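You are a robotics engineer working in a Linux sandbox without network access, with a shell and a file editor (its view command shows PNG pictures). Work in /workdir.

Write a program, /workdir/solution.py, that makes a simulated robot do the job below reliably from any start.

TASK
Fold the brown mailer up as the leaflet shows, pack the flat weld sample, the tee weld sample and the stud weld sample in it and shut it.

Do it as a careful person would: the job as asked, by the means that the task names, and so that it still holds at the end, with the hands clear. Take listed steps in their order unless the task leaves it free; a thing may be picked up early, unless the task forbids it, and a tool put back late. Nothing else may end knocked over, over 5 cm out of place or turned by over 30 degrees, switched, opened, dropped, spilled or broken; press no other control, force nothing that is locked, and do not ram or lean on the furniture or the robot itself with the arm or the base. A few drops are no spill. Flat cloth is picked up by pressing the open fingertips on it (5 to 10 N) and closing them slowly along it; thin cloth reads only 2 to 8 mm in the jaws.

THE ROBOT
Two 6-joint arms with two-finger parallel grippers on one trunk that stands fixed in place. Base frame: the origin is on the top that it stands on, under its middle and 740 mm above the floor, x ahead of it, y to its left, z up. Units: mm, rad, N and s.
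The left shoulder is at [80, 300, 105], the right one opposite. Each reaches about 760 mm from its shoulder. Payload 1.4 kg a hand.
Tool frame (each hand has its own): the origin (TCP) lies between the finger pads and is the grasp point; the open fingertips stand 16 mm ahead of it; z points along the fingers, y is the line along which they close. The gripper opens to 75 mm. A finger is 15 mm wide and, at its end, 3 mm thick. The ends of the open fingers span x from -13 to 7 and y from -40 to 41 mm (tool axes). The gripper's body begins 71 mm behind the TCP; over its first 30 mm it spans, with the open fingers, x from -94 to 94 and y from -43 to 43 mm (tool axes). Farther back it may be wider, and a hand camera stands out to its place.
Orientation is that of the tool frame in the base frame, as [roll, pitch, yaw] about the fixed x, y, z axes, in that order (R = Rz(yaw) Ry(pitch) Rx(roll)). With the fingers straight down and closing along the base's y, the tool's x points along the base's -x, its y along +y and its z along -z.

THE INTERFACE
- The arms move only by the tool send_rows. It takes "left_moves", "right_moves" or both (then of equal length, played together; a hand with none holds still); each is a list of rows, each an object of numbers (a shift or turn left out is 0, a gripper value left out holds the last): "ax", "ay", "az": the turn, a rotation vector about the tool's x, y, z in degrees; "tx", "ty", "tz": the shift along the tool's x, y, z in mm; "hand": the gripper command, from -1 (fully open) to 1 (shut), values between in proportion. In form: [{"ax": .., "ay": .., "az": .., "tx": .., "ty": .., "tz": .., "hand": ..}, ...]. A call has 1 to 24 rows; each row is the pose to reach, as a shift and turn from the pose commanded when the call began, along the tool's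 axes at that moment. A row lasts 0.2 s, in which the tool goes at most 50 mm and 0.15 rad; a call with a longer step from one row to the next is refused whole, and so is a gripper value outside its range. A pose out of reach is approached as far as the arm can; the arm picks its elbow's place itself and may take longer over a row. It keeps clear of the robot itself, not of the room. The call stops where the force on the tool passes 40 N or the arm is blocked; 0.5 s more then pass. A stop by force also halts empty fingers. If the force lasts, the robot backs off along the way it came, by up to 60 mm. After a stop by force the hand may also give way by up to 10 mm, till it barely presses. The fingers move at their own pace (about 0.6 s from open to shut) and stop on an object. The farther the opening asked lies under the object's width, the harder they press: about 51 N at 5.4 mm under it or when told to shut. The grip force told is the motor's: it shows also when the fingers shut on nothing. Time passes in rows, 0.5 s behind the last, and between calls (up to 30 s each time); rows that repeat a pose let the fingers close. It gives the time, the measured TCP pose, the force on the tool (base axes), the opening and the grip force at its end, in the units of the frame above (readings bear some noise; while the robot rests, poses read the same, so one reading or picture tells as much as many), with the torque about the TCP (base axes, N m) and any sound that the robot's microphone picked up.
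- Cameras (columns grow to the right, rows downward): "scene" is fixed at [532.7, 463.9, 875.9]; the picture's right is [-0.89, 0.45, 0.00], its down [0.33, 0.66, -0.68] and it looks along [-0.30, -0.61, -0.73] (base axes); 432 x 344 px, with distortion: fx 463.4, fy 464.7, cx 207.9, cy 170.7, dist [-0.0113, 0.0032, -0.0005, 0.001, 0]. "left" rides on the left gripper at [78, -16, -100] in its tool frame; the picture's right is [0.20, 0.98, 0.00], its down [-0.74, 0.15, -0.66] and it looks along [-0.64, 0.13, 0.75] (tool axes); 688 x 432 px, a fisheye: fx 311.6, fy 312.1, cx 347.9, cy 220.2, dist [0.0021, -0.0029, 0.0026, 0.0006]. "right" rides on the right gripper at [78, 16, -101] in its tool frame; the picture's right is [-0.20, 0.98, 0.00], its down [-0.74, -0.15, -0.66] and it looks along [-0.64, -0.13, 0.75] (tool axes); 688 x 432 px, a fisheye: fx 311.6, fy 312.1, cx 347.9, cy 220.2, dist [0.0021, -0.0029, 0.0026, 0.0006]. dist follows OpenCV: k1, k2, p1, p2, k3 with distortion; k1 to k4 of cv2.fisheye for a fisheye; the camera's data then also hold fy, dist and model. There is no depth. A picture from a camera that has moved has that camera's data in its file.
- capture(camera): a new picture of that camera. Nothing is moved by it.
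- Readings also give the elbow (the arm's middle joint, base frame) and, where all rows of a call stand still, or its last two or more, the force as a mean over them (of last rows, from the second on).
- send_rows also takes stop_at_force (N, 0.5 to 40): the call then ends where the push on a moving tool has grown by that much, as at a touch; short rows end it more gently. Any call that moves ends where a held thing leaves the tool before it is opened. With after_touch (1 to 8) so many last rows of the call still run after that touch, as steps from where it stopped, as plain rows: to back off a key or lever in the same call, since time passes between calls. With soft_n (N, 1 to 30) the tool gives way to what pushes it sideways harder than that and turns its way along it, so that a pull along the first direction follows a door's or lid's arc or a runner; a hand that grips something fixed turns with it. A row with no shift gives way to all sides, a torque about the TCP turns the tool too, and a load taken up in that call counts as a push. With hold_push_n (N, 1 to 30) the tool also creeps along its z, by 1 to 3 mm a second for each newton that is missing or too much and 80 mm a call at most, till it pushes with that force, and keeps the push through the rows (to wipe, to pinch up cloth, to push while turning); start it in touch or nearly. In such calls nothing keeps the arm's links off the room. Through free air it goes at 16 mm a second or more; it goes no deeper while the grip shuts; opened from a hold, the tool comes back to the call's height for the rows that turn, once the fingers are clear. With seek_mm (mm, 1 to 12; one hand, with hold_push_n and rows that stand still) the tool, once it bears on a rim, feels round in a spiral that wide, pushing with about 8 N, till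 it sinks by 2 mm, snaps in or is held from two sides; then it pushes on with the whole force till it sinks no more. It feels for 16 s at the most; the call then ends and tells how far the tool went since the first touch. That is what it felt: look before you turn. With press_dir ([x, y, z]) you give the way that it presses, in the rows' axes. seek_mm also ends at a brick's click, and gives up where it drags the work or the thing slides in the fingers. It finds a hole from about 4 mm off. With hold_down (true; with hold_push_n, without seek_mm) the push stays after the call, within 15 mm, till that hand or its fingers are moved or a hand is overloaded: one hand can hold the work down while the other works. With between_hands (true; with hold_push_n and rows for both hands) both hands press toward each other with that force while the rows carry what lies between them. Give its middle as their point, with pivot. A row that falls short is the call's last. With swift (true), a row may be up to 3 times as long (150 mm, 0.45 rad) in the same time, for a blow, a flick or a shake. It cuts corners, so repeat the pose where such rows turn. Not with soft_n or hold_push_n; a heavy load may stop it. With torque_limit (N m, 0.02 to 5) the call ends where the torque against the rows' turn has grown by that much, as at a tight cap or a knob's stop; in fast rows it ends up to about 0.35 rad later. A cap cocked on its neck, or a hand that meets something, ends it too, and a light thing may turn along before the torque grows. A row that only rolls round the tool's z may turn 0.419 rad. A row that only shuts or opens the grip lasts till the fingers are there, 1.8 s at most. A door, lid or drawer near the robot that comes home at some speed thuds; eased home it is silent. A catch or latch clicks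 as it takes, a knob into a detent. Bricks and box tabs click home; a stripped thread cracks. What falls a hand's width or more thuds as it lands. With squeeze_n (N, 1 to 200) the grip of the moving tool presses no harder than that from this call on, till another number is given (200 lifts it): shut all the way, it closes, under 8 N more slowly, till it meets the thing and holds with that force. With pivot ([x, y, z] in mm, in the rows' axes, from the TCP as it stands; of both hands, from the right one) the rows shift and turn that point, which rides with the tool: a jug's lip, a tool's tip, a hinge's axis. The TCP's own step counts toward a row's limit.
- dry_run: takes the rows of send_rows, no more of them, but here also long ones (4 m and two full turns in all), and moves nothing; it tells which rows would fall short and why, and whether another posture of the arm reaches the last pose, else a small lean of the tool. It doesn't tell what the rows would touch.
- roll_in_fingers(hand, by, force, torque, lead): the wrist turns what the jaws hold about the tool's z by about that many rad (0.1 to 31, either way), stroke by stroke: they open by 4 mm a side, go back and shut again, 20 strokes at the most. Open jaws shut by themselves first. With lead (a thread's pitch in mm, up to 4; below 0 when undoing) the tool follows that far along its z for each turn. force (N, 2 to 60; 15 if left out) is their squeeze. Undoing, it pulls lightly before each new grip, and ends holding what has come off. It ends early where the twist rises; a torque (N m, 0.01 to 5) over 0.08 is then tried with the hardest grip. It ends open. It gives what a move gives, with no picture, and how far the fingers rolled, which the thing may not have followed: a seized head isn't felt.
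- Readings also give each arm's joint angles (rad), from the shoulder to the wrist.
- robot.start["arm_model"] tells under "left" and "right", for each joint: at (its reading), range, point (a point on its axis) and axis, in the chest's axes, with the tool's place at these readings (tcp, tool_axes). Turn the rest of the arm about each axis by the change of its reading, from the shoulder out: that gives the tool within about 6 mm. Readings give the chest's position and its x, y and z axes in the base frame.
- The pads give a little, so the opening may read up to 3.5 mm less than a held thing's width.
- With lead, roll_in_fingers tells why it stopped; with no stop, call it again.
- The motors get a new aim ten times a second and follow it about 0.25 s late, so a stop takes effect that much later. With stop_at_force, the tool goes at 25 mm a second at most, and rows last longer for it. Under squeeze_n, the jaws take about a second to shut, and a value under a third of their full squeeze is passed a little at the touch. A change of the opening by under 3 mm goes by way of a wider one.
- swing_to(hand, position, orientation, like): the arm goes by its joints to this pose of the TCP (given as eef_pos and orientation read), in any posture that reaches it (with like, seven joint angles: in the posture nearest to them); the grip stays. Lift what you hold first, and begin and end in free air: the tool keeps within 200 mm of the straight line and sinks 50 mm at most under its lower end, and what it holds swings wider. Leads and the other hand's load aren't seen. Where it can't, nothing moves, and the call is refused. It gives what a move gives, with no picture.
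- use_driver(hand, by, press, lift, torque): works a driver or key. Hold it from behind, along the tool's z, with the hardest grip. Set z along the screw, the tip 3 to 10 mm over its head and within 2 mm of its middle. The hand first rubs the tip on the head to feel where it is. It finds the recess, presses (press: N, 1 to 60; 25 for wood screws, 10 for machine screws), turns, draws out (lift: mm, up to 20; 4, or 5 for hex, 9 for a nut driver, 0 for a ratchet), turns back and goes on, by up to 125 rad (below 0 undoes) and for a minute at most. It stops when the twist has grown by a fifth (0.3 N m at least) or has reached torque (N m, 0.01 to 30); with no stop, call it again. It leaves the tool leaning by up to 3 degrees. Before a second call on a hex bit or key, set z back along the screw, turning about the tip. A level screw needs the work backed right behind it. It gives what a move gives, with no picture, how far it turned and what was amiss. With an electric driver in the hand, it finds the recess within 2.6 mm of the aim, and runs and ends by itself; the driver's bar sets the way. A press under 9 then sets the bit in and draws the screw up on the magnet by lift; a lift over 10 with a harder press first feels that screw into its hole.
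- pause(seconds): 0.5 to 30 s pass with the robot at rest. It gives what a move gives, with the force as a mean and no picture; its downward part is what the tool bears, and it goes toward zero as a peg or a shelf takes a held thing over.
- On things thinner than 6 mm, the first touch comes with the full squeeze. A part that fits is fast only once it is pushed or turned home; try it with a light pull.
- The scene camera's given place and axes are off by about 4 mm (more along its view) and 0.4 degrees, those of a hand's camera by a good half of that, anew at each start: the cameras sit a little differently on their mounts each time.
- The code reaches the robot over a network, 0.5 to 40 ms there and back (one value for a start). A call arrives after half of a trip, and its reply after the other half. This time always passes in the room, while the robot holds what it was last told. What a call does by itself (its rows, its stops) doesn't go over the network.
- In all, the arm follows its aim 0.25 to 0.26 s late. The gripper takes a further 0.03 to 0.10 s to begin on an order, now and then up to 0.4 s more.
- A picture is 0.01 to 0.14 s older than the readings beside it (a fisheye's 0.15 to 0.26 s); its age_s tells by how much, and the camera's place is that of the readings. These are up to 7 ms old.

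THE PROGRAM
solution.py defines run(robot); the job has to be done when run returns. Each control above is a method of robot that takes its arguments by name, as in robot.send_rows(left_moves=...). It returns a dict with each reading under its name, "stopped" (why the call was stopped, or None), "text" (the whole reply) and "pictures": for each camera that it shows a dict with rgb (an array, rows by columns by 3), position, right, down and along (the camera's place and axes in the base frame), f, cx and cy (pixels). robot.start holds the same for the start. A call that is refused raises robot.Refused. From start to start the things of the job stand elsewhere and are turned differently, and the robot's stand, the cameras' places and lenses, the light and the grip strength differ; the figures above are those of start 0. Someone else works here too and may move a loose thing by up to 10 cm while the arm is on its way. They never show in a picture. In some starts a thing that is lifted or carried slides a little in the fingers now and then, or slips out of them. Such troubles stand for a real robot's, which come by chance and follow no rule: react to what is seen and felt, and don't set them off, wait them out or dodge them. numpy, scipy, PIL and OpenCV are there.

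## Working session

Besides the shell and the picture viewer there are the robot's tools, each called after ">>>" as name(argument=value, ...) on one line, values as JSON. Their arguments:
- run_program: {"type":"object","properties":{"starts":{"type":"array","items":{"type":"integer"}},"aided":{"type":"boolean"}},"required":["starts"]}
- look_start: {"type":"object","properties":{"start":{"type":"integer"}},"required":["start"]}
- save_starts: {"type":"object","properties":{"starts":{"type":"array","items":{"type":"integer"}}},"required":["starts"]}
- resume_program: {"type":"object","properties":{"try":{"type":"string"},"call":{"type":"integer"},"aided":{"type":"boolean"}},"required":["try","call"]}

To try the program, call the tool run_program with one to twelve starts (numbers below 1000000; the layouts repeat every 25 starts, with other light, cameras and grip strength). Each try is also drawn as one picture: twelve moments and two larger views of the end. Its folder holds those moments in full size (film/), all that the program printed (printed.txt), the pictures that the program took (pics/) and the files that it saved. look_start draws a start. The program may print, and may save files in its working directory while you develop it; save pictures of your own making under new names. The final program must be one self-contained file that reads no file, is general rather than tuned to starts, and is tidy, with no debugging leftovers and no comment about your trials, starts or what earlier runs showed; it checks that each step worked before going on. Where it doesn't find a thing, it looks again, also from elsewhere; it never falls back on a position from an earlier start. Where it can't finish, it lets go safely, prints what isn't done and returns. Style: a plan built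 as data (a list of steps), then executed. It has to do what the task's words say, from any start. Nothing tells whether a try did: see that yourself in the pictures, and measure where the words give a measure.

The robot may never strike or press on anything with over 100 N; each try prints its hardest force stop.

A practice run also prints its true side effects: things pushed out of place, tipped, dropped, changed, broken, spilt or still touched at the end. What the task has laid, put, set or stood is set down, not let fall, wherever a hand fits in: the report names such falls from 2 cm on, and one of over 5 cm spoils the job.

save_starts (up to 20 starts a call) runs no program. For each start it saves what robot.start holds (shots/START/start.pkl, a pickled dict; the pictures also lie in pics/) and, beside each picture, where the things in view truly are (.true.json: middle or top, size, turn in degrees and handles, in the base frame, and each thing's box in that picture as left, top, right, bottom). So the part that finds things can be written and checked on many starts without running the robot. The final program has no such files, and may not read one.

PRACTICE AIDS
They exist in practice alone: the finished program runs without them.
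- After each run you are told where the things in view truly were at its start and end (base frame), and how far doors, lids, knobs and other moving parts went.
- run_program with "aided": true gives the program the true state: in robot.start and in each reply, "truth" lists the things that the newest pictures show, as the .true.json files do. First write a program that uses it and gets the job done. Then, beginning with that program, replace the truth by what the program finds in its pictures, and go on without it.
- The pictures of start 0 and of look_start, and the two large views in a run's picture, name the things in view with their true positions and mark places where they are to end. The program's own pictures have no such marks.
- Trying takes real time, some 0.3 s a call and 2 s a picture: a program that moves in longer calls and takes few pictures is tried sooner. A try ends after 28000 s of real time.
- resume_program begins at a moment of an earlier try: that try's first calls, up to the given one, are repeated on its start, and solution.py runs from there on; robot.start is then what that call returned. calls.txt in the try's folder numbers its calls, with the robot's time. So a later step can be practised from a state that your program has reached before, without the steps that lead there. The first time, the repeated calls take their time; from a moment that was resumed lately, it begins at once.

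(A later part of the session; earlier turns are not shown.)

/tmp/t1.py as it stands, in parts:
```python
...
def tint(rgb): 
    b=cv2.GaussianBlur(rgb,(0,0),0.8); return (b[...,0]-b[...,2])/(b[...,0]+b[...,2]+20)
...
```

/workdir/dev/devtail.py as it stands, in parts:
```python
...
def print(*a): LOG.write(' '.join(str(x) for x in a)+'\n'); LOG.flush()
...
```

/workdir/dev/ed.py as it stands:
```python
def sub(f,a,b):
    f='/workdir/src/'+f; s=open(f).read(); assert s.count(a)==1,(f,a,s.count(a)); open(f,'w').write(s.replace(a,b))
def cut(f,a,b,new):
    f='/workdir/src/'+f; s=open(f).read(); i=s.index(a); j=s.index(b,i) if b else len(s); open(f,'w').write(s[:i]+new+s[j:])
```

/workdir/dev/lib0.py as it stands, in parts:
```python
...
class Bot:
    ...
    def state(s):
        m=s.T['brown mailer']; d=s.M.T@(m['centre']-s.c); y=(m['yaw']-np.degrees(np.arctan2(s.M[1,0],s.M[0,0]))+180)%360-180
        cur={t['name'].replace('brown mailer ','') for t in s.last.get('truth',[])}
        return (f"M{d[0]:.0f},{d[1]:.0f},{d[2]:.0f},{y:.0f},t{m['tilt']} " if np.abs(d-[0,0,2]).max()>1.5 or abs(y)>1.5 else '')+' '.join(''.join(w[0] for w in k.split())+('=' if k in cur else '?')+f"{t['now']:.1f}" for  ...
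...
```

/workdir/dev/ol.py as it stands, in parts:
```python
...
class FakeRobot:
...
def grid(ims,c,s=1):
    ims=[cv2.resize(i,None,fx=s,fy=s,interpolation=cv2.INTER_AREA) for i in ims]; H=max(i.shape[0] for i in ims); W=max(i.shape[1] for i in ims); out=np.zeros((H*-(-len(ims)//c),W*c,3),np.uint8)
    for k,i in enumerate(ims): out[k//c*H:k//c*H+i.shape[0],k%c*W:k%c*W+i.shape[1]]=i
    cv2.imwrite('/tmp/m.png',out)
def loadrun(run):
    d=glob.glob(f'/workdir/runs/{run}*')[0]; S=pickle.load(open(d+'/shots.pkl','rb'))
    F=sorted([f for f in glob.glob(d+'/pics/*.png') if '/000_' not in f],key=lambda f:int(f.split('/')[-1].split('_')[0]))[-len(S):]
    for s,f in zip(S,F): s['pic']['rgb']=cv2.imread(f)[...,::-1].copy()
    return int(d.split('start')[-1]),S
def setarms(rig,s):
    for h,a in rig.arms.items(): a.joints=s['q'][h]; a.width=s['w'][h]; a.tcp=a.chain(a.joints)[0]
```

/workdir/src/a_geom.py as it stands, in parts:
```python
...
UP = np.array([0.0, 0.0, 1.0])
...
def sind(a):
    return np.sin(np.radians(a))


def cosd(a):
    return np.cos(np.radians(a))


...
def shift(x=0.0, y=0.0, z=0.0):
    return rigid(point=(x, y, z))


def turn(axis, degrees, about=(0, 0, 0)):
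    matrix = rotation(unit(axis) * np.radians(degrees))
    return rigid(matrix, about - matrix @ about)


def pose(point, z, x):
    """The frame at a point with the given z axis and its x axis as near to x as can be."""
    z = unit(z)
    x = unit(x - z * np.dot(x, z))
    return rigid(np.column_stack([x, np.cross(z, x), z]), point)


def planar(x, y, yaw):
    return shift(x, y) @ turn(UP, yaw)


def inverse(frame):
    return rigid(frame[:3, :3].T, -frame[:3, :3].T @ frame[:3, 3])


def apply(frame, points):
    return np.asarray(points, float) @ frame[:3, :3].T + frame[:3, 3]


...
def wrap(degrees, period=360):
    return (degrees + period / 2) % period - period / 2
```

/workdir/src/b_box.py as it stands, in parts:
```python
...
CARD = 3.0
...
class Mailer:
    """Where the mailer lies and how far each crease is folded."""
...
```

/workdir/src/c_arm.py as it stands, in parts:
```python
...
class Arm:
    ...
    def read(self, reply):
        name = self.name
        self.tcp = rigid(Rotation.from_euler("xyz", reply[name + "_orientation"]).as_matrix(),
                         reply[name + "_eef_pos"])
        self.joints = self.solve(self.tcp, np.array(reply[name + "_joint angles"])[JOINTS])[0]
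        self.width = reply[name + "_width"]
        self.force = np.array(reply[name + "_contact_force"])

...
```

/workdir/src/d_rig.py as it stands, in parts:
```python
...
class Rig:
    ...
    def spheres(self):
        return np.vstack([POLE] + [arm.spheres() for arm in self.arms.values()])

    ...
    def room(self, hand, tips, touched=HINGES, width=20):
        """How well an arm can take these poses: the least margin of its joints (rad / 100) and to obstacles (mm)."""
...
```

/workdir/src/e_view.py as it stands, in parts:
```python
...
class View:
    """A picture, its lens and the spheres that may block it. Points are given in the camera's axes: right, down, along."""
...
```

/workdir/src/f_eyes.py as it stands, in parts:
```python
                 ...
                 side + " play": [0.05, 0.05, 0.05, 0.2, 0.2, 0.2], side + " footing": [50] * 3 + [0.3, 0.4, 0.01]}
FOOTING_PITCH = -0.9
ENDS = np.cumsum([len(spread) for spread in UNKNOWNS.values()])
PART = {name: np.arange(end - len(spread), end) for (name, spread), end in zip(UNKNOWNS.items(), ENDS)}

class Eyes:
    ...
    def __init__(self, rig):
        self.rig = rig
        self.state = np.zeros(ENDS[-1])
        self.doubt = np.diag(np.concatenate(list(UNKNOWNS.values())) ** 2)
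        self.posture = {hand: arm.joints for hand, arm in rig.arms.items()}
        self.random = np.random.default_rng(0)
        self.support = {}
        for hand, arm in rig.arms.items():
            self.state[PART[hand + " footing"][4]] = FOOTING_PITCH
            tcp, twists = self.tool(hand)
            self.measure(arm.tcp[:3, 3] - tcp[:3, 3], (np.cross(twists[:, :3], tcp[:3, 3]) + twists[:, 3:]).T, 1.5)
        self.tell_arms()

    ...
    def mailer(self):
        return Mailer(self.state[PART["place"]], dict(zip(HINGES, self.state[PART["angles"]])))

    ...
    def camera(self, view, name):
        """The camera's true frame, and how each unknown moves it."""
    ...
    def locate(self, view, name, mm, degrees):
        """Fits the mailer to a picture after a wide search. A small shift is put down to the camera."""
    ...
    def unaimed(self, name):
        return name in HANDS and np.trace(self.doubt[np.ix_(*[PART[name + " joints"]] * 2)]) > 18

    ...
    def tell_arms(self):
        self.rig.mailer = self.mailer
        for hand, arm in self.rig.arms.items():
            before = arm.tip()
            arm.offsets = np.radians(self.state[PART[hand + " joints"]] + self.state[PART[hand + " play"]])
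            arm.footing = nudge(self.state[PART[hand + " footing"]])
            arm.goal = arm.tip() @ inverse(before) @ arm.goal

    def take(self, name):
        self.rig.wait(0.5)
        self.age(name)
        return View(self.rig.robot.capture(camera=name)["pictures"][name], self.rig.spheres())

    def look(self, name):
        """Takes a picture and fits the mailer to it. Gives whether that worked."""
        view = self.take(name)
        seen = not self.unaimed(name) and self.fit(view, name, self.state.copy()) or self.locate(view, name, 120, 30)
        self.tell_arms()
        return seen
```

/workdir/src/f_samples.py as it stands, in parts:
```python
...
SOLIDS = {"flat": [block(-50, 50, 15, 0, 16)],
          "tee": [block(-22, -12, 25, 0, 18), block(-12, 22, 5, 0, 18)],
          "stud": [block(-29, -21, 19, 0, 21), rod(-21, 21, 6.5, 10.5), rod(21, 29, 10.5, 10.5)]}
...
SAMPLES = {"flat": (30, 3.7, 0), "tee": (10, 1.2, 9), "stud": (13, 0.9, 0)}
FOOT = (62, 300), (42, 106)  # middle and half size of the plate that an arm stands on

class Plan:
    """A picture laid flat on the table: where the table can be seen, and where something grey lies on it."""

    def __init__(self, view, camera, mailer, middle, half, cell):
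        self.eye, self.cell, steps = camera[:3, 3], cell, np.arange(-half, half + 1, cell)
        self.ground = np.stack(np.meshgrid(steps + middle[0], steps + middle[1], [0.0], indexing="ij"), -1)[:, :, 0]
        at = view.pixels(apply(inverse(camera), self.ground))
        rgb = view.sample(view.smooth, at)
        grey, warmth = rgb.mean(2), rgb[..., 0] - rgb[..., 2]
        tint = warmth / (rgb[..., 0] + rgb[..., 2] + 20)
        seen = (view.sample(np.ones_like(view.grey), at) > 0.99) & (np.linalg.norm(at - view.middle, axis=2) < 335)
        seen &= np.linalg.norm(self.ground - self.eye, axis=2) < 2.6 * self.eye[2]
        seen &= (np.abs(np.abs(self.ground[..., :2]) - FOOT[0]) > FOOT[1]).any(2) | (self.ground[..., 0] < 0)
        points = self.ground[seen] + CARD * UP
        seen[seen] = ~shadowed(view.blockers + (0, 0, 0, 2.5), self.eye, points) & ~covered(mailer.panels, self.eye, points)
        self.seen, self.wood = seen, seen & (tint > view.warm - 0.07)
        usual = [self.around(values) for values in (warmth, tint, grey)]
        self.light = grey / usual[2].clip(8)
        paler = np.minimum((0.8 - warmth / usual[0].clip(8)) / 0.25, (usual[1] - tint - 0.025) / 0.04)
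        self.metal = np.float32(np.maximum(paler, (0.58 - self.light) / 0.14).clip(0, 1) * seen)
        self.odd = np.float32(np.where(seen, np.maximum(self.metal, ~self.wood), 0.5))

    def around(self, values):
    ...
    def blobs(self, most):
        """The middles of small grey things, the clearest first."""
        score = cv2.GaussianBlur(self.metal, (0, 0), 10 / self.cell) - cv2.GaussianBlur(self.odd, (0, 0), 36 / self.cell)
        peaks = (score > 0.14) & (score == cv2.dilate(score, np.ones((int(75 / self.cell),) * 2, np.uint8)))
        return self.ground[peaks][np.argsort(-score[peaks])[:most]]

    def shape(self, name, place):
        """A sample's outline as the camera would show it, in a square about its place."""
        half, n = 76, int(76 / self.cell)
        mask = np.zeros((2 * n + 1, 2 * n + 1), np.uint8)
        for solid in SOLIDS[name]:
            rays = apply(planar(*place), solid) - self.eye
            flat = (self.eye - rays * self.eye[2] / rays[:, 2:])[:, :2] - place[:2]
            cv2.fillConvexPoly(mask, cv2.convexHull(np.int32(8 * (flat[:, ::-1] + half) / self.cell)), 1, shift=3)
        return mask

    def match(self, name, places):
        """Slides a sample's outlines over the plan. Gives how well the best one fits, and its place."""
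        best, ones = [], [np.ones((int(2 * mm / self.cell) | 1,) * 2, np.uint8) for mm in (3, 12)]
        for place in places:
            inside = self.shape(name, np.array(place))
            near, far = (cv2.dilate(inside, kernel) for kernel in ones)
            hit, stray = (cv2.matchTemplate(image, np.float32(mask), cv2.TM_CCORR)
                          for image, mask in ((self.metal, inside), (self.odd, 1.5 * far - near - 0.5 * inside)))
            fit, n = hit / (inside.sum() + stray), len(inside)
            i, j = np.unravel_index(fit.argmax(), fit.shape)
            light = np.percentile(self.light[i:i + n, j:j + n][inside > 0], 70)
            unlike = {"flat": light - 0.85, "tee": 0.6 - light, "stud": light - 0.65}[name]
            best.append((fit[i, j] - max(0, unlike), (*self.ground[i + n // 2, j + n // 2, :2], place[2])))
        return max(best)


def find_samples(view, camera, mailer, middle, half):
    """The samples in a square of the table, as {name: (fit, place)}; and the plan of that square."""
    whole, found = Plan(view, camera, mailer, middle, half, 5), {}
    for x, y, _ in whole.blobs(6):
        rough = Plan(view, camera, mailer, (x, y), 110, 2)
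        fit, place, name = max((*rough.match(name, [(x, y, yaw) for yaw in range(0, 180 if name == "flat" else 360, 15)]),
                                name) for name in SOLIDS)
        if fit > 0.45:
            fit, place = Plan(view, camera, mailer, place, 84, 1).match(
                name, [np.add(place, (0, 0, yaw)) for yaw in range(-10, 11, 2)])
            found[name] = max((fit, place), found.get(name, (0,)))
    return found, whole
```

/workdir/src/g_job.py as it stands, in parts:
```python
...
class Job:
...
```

View /tmp/m.png

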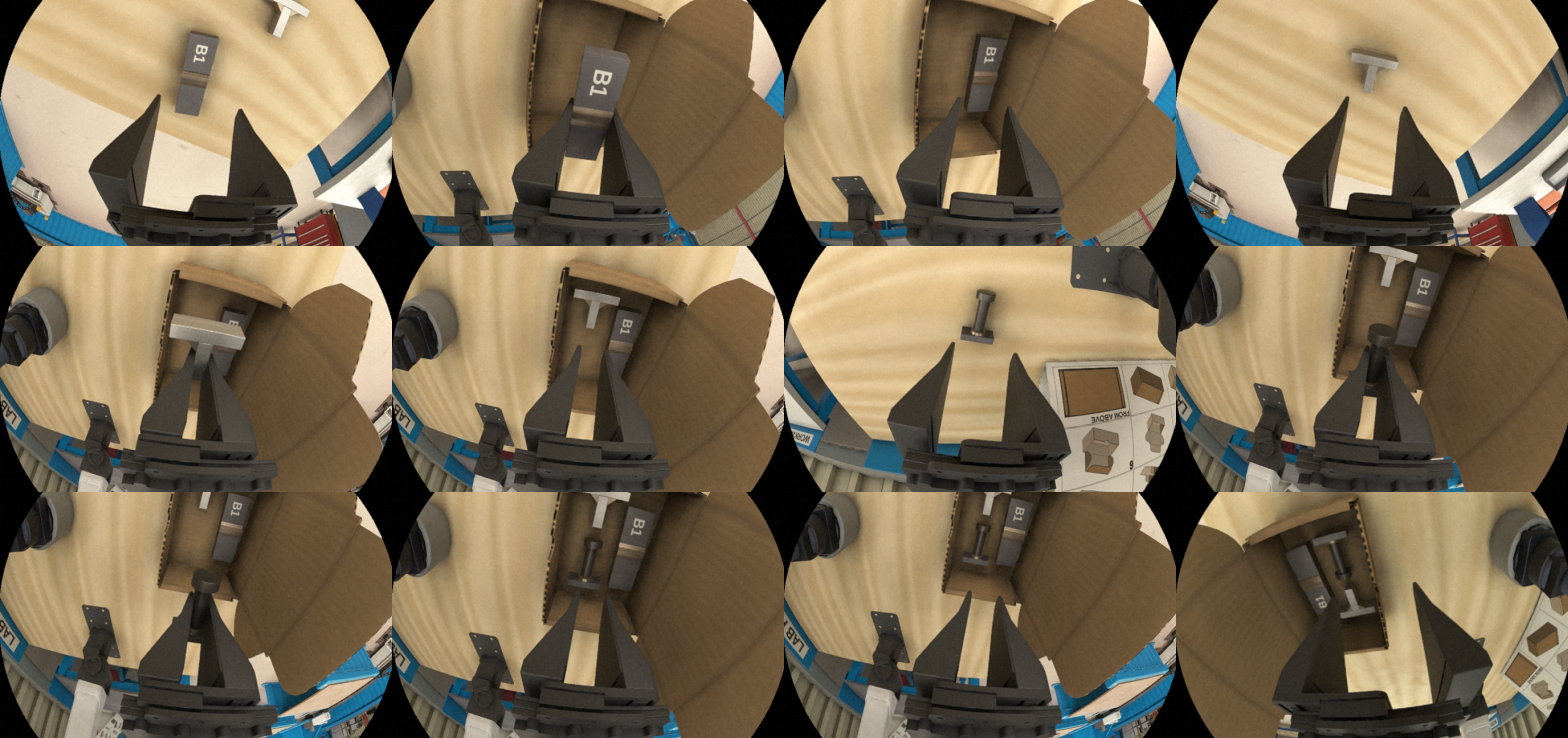

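```bash
cd /workdir; cp -r src dev/src_059; python3 - <<'E'
exec(open('dev/ed.py').read())
# ---- samples: order of files: samples before eyes
import os
os.rename('src/f_samples.py','src/e_z_samples.py')
F='e_z_samples.py'
sub(F,'''    def __init__(self, view, camera, mailer, middle, half, cell):''','''    def __init__(self, view, camera, mailer, middle, half, cell, inside=False):''')
sub(F,'''        points = self.ground[seen] + CARD * UP
''','''        if inside:
            seen &= (np.abs(apply(inverse(mailer.frame), self.ground))[..., :2] < (84, 54)).all(2)
        points = self.ground[seen] + CARD * UP
''')
sub(F,'''        self.odd = np.float32(np.where(seen, np.maximum(self.metal, ~self.wood), 0.5))
''','''        self.odd = 0.4 * self.metal if inside else np.float32(np.where(seen, np.maximum(self.metal, ~self.wood), 0.5))
        self.inside = inside
''')
sub(F,'''            unlike = {"flat": light - 0.85, "tee": 0.6 - light, "stud": light - 0.65}[name]
''','''            unlike = {"flat": light - 0.85, "tee": 0.6 - light, "stud": light - 0.65}[name] * (not self.inside)
''')
sub(F,'''        self.seen, self.wood = seen, seen & (tint > view.warm - 0.07)
''','''        warm = np.percentile(tint[seen], 75) if inside and seen.any() else view.warm
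        self.seen, self.wood = seen, seen & (tint > warm - 0.07)
''')
cut(F,'def find_samples',None,'''def footprint(name, place, margin=0):
    """Points that cover a sample's place on the table."""
    x, y = np.abs(np.vstack(SOLIDS[name])[:, :2]).max(0) + margin
    return apply(planar(*place), [(a, b, 0) for a in np.linspace(-x, x, 7) for b in (-y, 0, y)])
''')
sub('f_eyes.py','''        self.support = {}
        for hand''','''        self.last, self.sightings = None, {name: [] for name in SAMPLES}
        self.table = np.zeros((2 * TABLE[1] // 5 + 1,) * 2)
        self.support = {}
        for hand''')
sub('f_eyes.py','''FOOTING_PITCH = -0.9
''','''FOOTING_PITCH = -0.9
TABLE = (300, 0), 720  # middle and half size of the square that is searched for samples
''')
cut('f_eyes.py','    def look(self',None,'''    def look(self, name):
        """Takes a picture and fits the mailer to it. Gives whether that worked."""
        view = self.take(name)
        seen = not self.unaimed(name) and self.fit(view, name, self.state.copy()) or self.locate(view, name, 120, 30)
        self.tell_arms()
        self.last = view, self.camera(view, name)[0]
        return seen

    def glance(self, name):
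        """Takes a picture for the samples alone."""
        view = self.take(name)
        self.tell_arms()
        self.last = view, self.camera(view, name)[0]

    def plan(self, middle, half, cell, inside=False):
        return Plan(*self.last, self.mailer, middle, half, cell, inside)

    def samples_in(self, plan):
        """The samples that a plan of the last picture shows, as {name: (fit, place)}."""
        found = {}
        for x, y, _ in plan.blobs(5):
            rough = self.plan((x, y), 110, 2)
            fit, place, name = max((*rough.match(name, [(x, y, yaw) for yaw in range(0, PERIOD[name], 15)]), name)
                                   for name in SAMPLES)
            if fit > 0.45:
                fit, place = self.plan(place, 84, 1).match(name, [np.add(place, (0, 0, a)) for a in range(-10, 11, 2)])
                found[name] = max((fit, place), found.get(name, (0,)))
        return found

    def note_table(self):
        """Notes the samples and the free table in the last picture."""
        plan = self.plan(*TABLE, 5)
        self.table += plan.seen * np.where(plan.odd < 0.3, 1, -1)
        for name, sighting in self.samples_in(plan).items():
            self.sightings[name].append(sighting)

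    def sample(self, name):
        """Where one clear sighting, or several that agree, put a sample; else None."""
        seen = self.sightings[name]
        weight, _, place = max([(sum(f - 0.45 for f, p in seen if np.hypot(*np.subtract(p, place)[:2]) < 30), fit, place)
                                for fit, place in seen], default=(0, 0, None))
        return place if weight > 0.3 else None

    def sample_inside(self, name):
        """Where in the mailer's frame the last picture shows a sample on its floor; else None."""
        x, y, yaw = self.mailer.place
        fit, place = self.plan((x, y), 150, 2, True).match(name, [(x, y, yaw + a) for a in range(0, PERIOD[name], 10)])
        return (*apply(inverse(self.mailer.frame), (*place[:2], 0))[:2], place[2] - yaw) if fit > 0.5 else None

    def free(self):
        """For each cell of the table, how far it is to one that wasn't seen to be bare."""
        return 5 * cv2.distanceTransform(np.uint8(self.table > 0), cv2.DIST_L2, 3)
''')
sub(F,'''FOOT = (62''','''PERIOD = {"flat": 180, "tee": 360, "stud": 360}
FOOT = (62''')
E
ls src; cat > /tmp/t5.py <<'E'
exec(open('/workdir/dev/ol.py').read())
ims=[]
for run in sys.argv[1:]:
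  st,S=loadrun(run); job=Job(FakeRobot(st)); e=job.eyes
  for s in S[2:12]:
    if 'post' not in s: continue
    setarms(job.rig,s); e.state=s['post'][0].copy(); e.tell_arms()
    v=View(s['pic'],job.rig.spheres()); t=time.time(); e.last=v,e.camera(v,s['cam'])[0]
    out='%s %3d %s'%(run,s['call'],s['cam'][0]); x,y,yaw=e.mailer.place; P=e.plan((x,y),150,2,True)
    for n in SOLIDS:
        k=s['things'].get(n+' weld sample'); f,p=P.match(n,[(x,y,yaw+a) for a in range(0,PERIOD[n],10)])
        out+=' | %s %.2f d %4d,%4d,%4d'%(n,f,p[0]-k['centre'][0],p[1]-k['centre'][1],wrap(p[2]-k['yaw']-(90 if n=='tee' else 0),PERIOD[n]))
    print(out,'%.1f'%(time.time()-t)); ims.append(np.uint8(np.dstack([P.wood*90+P.seen*50,P.metal*255,P.metal*255]))[35:115,20:130])
grid(ims,5,2.5)
E
python3 /tmp/t5.py 052
```

```text
a_geom.py
b_box.py
c_arm.py
d_rig.py
e_view.py
e_z_samples.py
f_eyes.py
g_job.py
h_pack.py
i_shut.py
052 560 l | flat 0.75 d    2,  -3,  -2 | tee 0.64 d   82,-659, 132 | stud 0.60 d  301,-560, -65 0.3
052 564 l | flat 0.00 d -101, -73, -12 | tee 0.00 d  -13,-703,-117 | stud 0.00 d  193,-584, -85 0.2
052 576 l | flat 0.52 d  -27,  -2,  77 | tee 0.60 d   40, -45,-101 | stud 0.66 d  281,-511,-175 0.2
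052 583 l | flat 0.52 d    3,   9,   7 | tee 0.62 d   35,  -1,-130 | stud 0.58 d  278,-463, 154 0.3
052 588 l | flat 0.00 d -102, -72, -12 | tee 0.00 d  -60,-115, -10 | stud 0.00 d  192,-583, -85 0.2
052 600 l | flat 0.72 d    1,  -2,  -2 | tee 0.68 d   35, -73, 179 | stud 0.72 d   30, -20,  99 0.2
052 604 l | flat 0.74 d    4,   0,  -3 | tee 0.64 d   34, -65,-131 | stud 0.61 d   47,  -8,-161 0.2
052 616 l | flat 0.71 d    2,  -2,  -1 | tee 0.63 d   35, -69,-130 | stud 0.74 d   -3,  -5,   1 0.2
052 619 l | flat 0.69 d    2,   0,  -3 | tee 0.64 d   35, -64,-132 | stud 0.71 d   -3,   0,   0 0.2
052 623 r | flat 0.55 d    0,  -7,  -3 | tee 0.64 d   31, -82, -52 | stud 0.65 d   22, -20, 119 0.2
```

View /tmp/m.png

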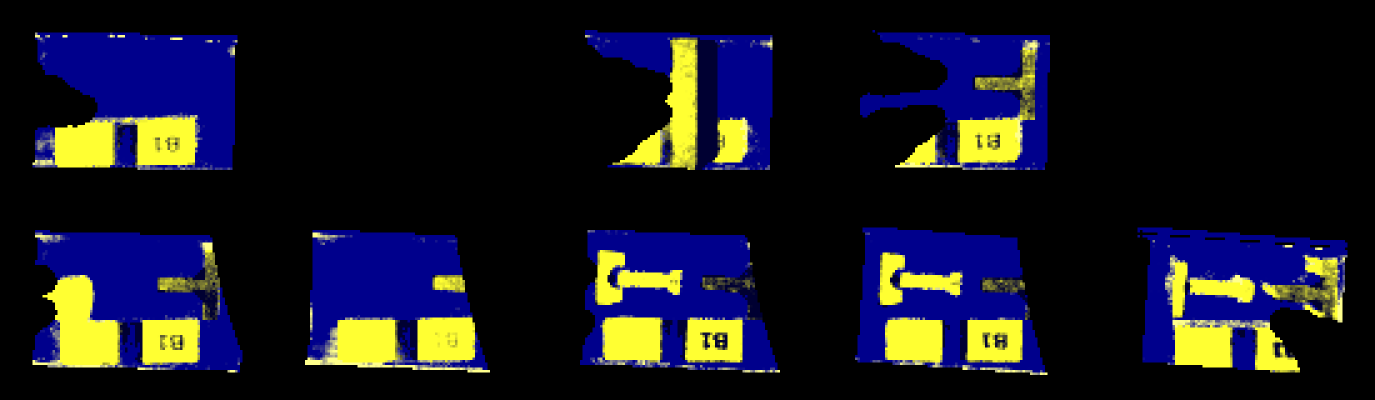

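```bash
cd /workdir; python3 - <<'E'
exec(open('dev/ed.py').read())
F='e_z_samples.py'
sub(F,'''        paler = np.minimum((0.8 - warmth / usual[0].clip(8)) / 0.25, (usual[1] - tint - 0.025) / 0.04)
''','''        paler = (usual[1] - tint - 0.025) / 0.04
        paler = paler - 0.6 if inside else np.minimum(paler, (0.8 - warmth / usual[0].clip(8)) / 0.25)
''')
sub(F,'''    def shape(self, name, place):''','''    def blank_out(self, name, place):
        """Leaves out a sample whose place is known."""
        shape = cv2.dilate(self.shape(name, np.array(place)), np.ones((3, 3), np.uint8))
        i, j = np.round((place[:2] - self.ground[0, 0, :2]) / self.cell).astype(int) - len(shape) // 2
        for image in (self.metal, self.odd):
            image[i:i + len(shape), j:j + len(shape)] *= 1 - shape

    def shape(self, name, place):''')
sub('f_eyes.py','''        fit, place = self.plan((x, y), 150, 2, True).match(name, [(x, y, yaw + a) for a in range(0, PERIOD[name], 10)])
''','''        plan = self.plan((x, y), 170, 2, True)
        for known in set(self.packed) - {name}:
            plan.blank_out(known, self.on_table(self.packed[known]))
        fit, place = plan.match(name, [(x, y, yaw + a) for a in range(0, PERIOD[name], 10)])
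''')
sub('f_eyes.py','''    def free(self):''','''    def on_table(self, place):
        """A place in the mailer's frame, as one on the table."""
        return np.r_[apply(self.mailer.frame, (*place[:2], 0))[:2], place[2] + self.mailer.place[2]]

    def free(self):''')
sub('f_eyes.py','''        self.last, self.sightings = None, {name: [] for name in SAMPLES}''','''        self.last, self.sightings, self.packed = None, {name: [] for name in SAMPLES}, {}''')
sub('f_eyes.py','''if fit > 0.5 else None''','''if fit > 0.45 else None''')
E
cat > /tmp/t5.py <<'E'
exec(open('/workdir/dev/ol.py').read())
st,S=loadrun('052'); job=Job(FakeRobot(st)); e=job.eyes
for s in S[2:12]:
    if s['call'] not in (560,583,616,619): continue
    setarms(job.rig,s); e.state=s['post'][0].copy(); e.tell_arms()
    v=View(s['pic'],job.rig.spheres()); e.last=v,e.camera(v,s['cam'])[0]
    n={560:'flat',583:'tee'}.get(s['call'],'stud'); e.packed[n]=e.sample_inside(n)
    print(s['call'],{k:e.sample_inside(k) and np.round(e.sample_inside(k)) for k in SAMPLES})
E
python3 /tmp/t5.py; cat dev/fake2; cat /tmp/s4.py
```

```text
560 {'flat': array([ 3., 30.,  0.]), 'tee': None, 'stud': None}
583 {'flat': array([-9., 32., 10.]), 'tee': array([-40., -17.,   0.]), 'stud': None}
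616 {'flat': array([ 7., 30.,  0.]), 'tee': array([-37., -16.,   0.]), 'stud': array([ 35., -18., 180.])}
619 {'flat': array([ 2., 30.,  0.]), 'tee': None, 'stud': array([ 31., -16., 180.])}
#!/usr/bin/env python3
# fake2 start [run call]: offline pass of solution.py with a perfect robot and blind eyes; prints margins per step
import sys,os,pickle,json,glob,numpy as np
os.makedirs('/tmp/fake',exist_ok=True); os.chdir('/tmp/fake')
G={'__name__':'x'}; exec(compile(open('/workdir/solution.py').read(),'solution.py','exec'),G); globals().update({k:v for k,v in G.items() if k not in('print','__name__')})
n=int(sys.argv[1]); st=pickle.load(open(f'/workdir/shots/{n%25}/start.pkl','rb')); T={}
for f in glob.glob(f'/workdir/shots/{n%25}/pics/*.true.json'):
    t=json.load(open(f)); T.update({x['name']:x for x in (t if isinstance(t,list) else t['things'])})
st['truth']=list(T.values())
class R:
    Refused=Exception
    def __init__(s):
        s.start=st; s.a={h:Arm(st,h) for h in HANDS}; s.clock=0; s.pics=0; s.reset()
        if len(sys.argv)>2:
            m=[m for m in pickle.load(open(glob.glob(f'/workdir/runs/{sys.argv[2]}*/marks.pkl')[0],'rb')) if m['calls']==int(sys.argv[3])][-1]
            for h in HANDS: s.a[h].__dict__.update(m['arms'][h])
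            s.clock=m['clock']; s.start=dict(st,**s.reply()); s.start.pop('truth')
    def reset(s): s.w=dict(gap=999,pole=999,table=999,short=0)
    def reply(s):
        r=dict(clock=s.clock,stopped=None,text='')
        for h,a in s.a.items():
            q=np.zeros(7); q[JOINTS]=a.joints; t=a.chain(a.joints)[0]
            r.update({h+'_eef_pos':t[:3,3],h+'_orientation':Rotation.from_matrix(t[:3,:3]).as_euler('xyz'),h+'_joint angles':q,h+'_width':a.width,h+'_contact_force':np.zeros(3),h+'_wrist_torque':np.zeros(3),h+'_finger_force':0})
        return r
    def send_rows(s,left_moves=None,right_moves=None,**o):
        M={h:m for h,m in(('left',left_moves),('right',right_moves)) if m}; c0={h:s.a[h].commanded for h in M}
        for i in range(len(list(M.values())[0])):
            for h in M:
                a=s.a[h]; m=M[h][i]; t=c0[h]@rigid(rotation(np.radians([m['ax'],m['ay'],m['az']])),[m['tx'],m['ty'],m['tz']]); d=apart(a.commanded,t); assert d[0]<=50 and d[1]<8.59,d
                a.commanded=t; q=a.solve(t,a.joints)[0]; a.joints=np.clip(q,a.range[:,0],a.range[:,1]); s.w['short']=max(s.w['short'],np.degrees(abs(q-a.joints).max()))
                if 'hand' in m: a.width=max(MINW[0],37.5*(1-m['hand']))+(9 if 14==o.get('squeeze_n') else 0)
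                a.offsets=JOB[0].rig.arms[h].offsets; S=a.spheres(); s.w['pole']=min(s.w['pole'],clearance(S,POLE)); Z=S[:-2][S[:-2,3]>7]; s.w['table']=min(s.w['table'],(Z[:,2]-Z[:,3]).min())
            s.w['gap']=min(s.w['gap'],clearance(s.a['left'].spheres(),s.a['right'].spheres())); s.clock+=.2
        s.clock+=.5; return s.reply()
    def pause(s,seconds): s.clock+=seconds; return s.reply()
    def capture(s,camera): s.pics+=1; return dict(pictures=st['pictures'])
MINW=[2.5]
def withw(name,w):
    f=getattr(Job,name,None)
    def g(*a):
        MINW[0]=w; r=f(*a); MINW[0]=2.5; return r
    if f: setattr(Job,name,g)
withw('roll_in',9)
_carry=Job.carry
def carry(s,hand,name,*a,**k):
    MINW[0]=SAMPLES[name][0]-1; r=_carry(s,hand,name,*a,**k); MINW[0]=2.5; return r
Job.carry=carry
JOB=[]; _init=Job.__init__
def init(s,r): _init(s,r); JOB.append(s)
Job.__init__=init; r=R()
def look(s,cam,*a,**k): r.pics+=1; Dev.truth=s.mailer; s.tell_arms(); return True
def locate(s,*a): s.state[:3]=Dev.truth.place; return True
Eyes.look=look; Eyes.locate=locate; Eyes.fit=lambda *a:True
_prise=Job.prise
Job.prise=lambda *a:_prise(*a)*0+(20 if a[4]<4 else 36)
if len(sys.argv)==2: Eyes.see_fingers=lambda *a:None
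def mark(job,label): print(Dev.calls,label,'t=%.0f pics=%d'%(r.clock,r.pics),{k:round(v) for k,v in r.w.items()}); r.reset()
G['mark']=mark; G['print']=lambda *a:print(*a) if str(a[0]).startswith(('TROU','#')) else None
G['FAKE']=1; G['run'](r)
exec(open('/workdir/dev/ol.py').read())
for run in sys.argv[1:]:
  st,S=loadrun(run); job=Job(FakeRobot(st)); e=job.eyes; rig=job.rig; out=[]
  for s in S:
    setarms(rig,s); e.state,e.doubt=[x.copy() for x in s['prior']]; e.tell_arms(); v=View(s['pic'],rig.spheres()); cam=s['cam']; e.support={}
    if e.unaimed(cam): continue
    ok=e.fit(v,cam,e.state.copy()); n=np.sum(list(e.support.values()) or [(0,1)],0); d=e.mailer.place-s['truth'][0]
    out.append('%d:%s%d%%/%d(%d)'%(s['call'],'' if ok else 'F',100*n[0]/n[1],n[1],np.hypot(*d[:2])))
  print(run,*out)
```

```bash
cd /workdir; cat > /tmp/t6.py <<'E'
exec(open('/workdir/dev/ol.py').read())
job=Job(FakeRobot(0)); rig=job.rig; rig.mailer=Mailer((900,0,0)); base=rig.arms['left'].points[0]*(1,1,0); print(base)
for r in (120,140,160,180,200,240,400,440,470,500,560,600):
    out='%d'%r
    for tilt in (-15,0,max(0,(r-435)*.19)):
        out+=' |%3d:'%tilt
        for roll in (0,60,90,-60,-90):
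            a=np.array([1.,0,0]); tip=pose(base+r*a+4*UP,a*sind(tilt)-UP*cosd(tilt),-apply(turn(UP,roll),a))
            out+=' %3d/%3d'%(rig.room('left',[tip],width=60),rig.room('left',[shift(z=70)@tip],width=60))
    print(out)
E
python3 /tmp/t6.py
```

```text
[ 59.9 300.3   0. ]
120 |-15: -11/  2   7/  8  -5/  4   7/  8  -5/  4 |  0: -45/ -4 -13/  0 -28/ -7 -13/  0 -28/ -7 |  0: -45/ -4 -13/  0 -28/ -7 -13/  0 -28/ -7
140 |-15:   5/ 14  26/ 17  14/ 13  26/ 17  14/ 13 |  0: -30/  5   4/ 19  -8/ 10   4/ 19  -8/ 10 |  0: -30/  5   4/ 19  -8/ 10   4/ 19  -8/ 10
160 |-15:  22/ 20  46/ 17  34/ 14  46/ 17  34/ 14 |  0: -12/ 18  23/ 32  10/ 29  23/ 32  10/ 29 |  0: -12/ 18  23/ 32  10/ 29  23/ 32  10/ 29
180 |-15:  38/ 19  46/ 17  45/ 15  46/ 17  45/ 15 |  0:   5/ 31  43/ 35  30/ 32  43/ 35  30/ 32 |  0:   5/ 31  43/ 35  30/ 32  43/ 35  30/ 32
200 |-15:  46/ 18  45/ 17  44/ 15  45/ 17  44/ 15 |  0:  24/ 38  53/ 36  50/ 35  53/ 36  50/ 35 |  0:  24/ 38  53/ 36  50/ 35  53/ 36  50/ 35
240 |-15:  41/ 14  41/ 14  41/ 14  41/ 14  41/ 14 |  0:  53/ 38  53/ 38  53/ 38  53/ 38  53/ 38 |  0:  53/ 38  53/ 38  53/ 38  53/ 38  53/ 38
400 |-15: -12/-99   0/-99   7/-21   0/-99   8/-21 |  0:  39/ 12  45/ 19  50/ 24  45/ 19  50/ 24 |  0:  39/ 12  45/ 19  50/ 24  45/ 19  50/ 24
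440 |-15: -99/-99 -99/-99 -16/-99 -99/-99 -16/-99 |  0:  23/-99  32/  2  40/ 13  33/  2  40/ 13 |  0:  26/ -9  36/  6  43/ 16  36/  6  43/ 16
470 |-15: -99/-99 -99/-99 -99/-99 -99/-99 -99/-99 |  0: -99/-99  17/-99  29/ -2  17/-99  29/ -2 |  6:  33/-99  44/ 14  52/ 25  44/ 14  52/ 25
500 |-15: -99/-99 -99/-99 -99/-99 -99/-99 -99/-99 |  0: -99/-99 -99/-99  11/-99 -99/-99  11/-99 | 12:  38/-99  53/ 22  53/ 35  53/ 22  53/ 35
560 |-15: -99/-99 -99/-99 -99/-99 -99/-99 -99/-99 |  0: -99/-99 -99/-99 -99/-99 -99/-99 -99/-99 | 23:  28/-99  53/ 22  53/ 52  53/ 23  53/ 52
600 |-15: -99/-99 -99/-99 -99/-99 -99/-99 -99/-99 |  0: -99/-99 -99/-99 -99/-99 -99/-99 -99/-99 | 31:  21/-99  53/ 20  51/ 49  53/ 20  51/ 49
```

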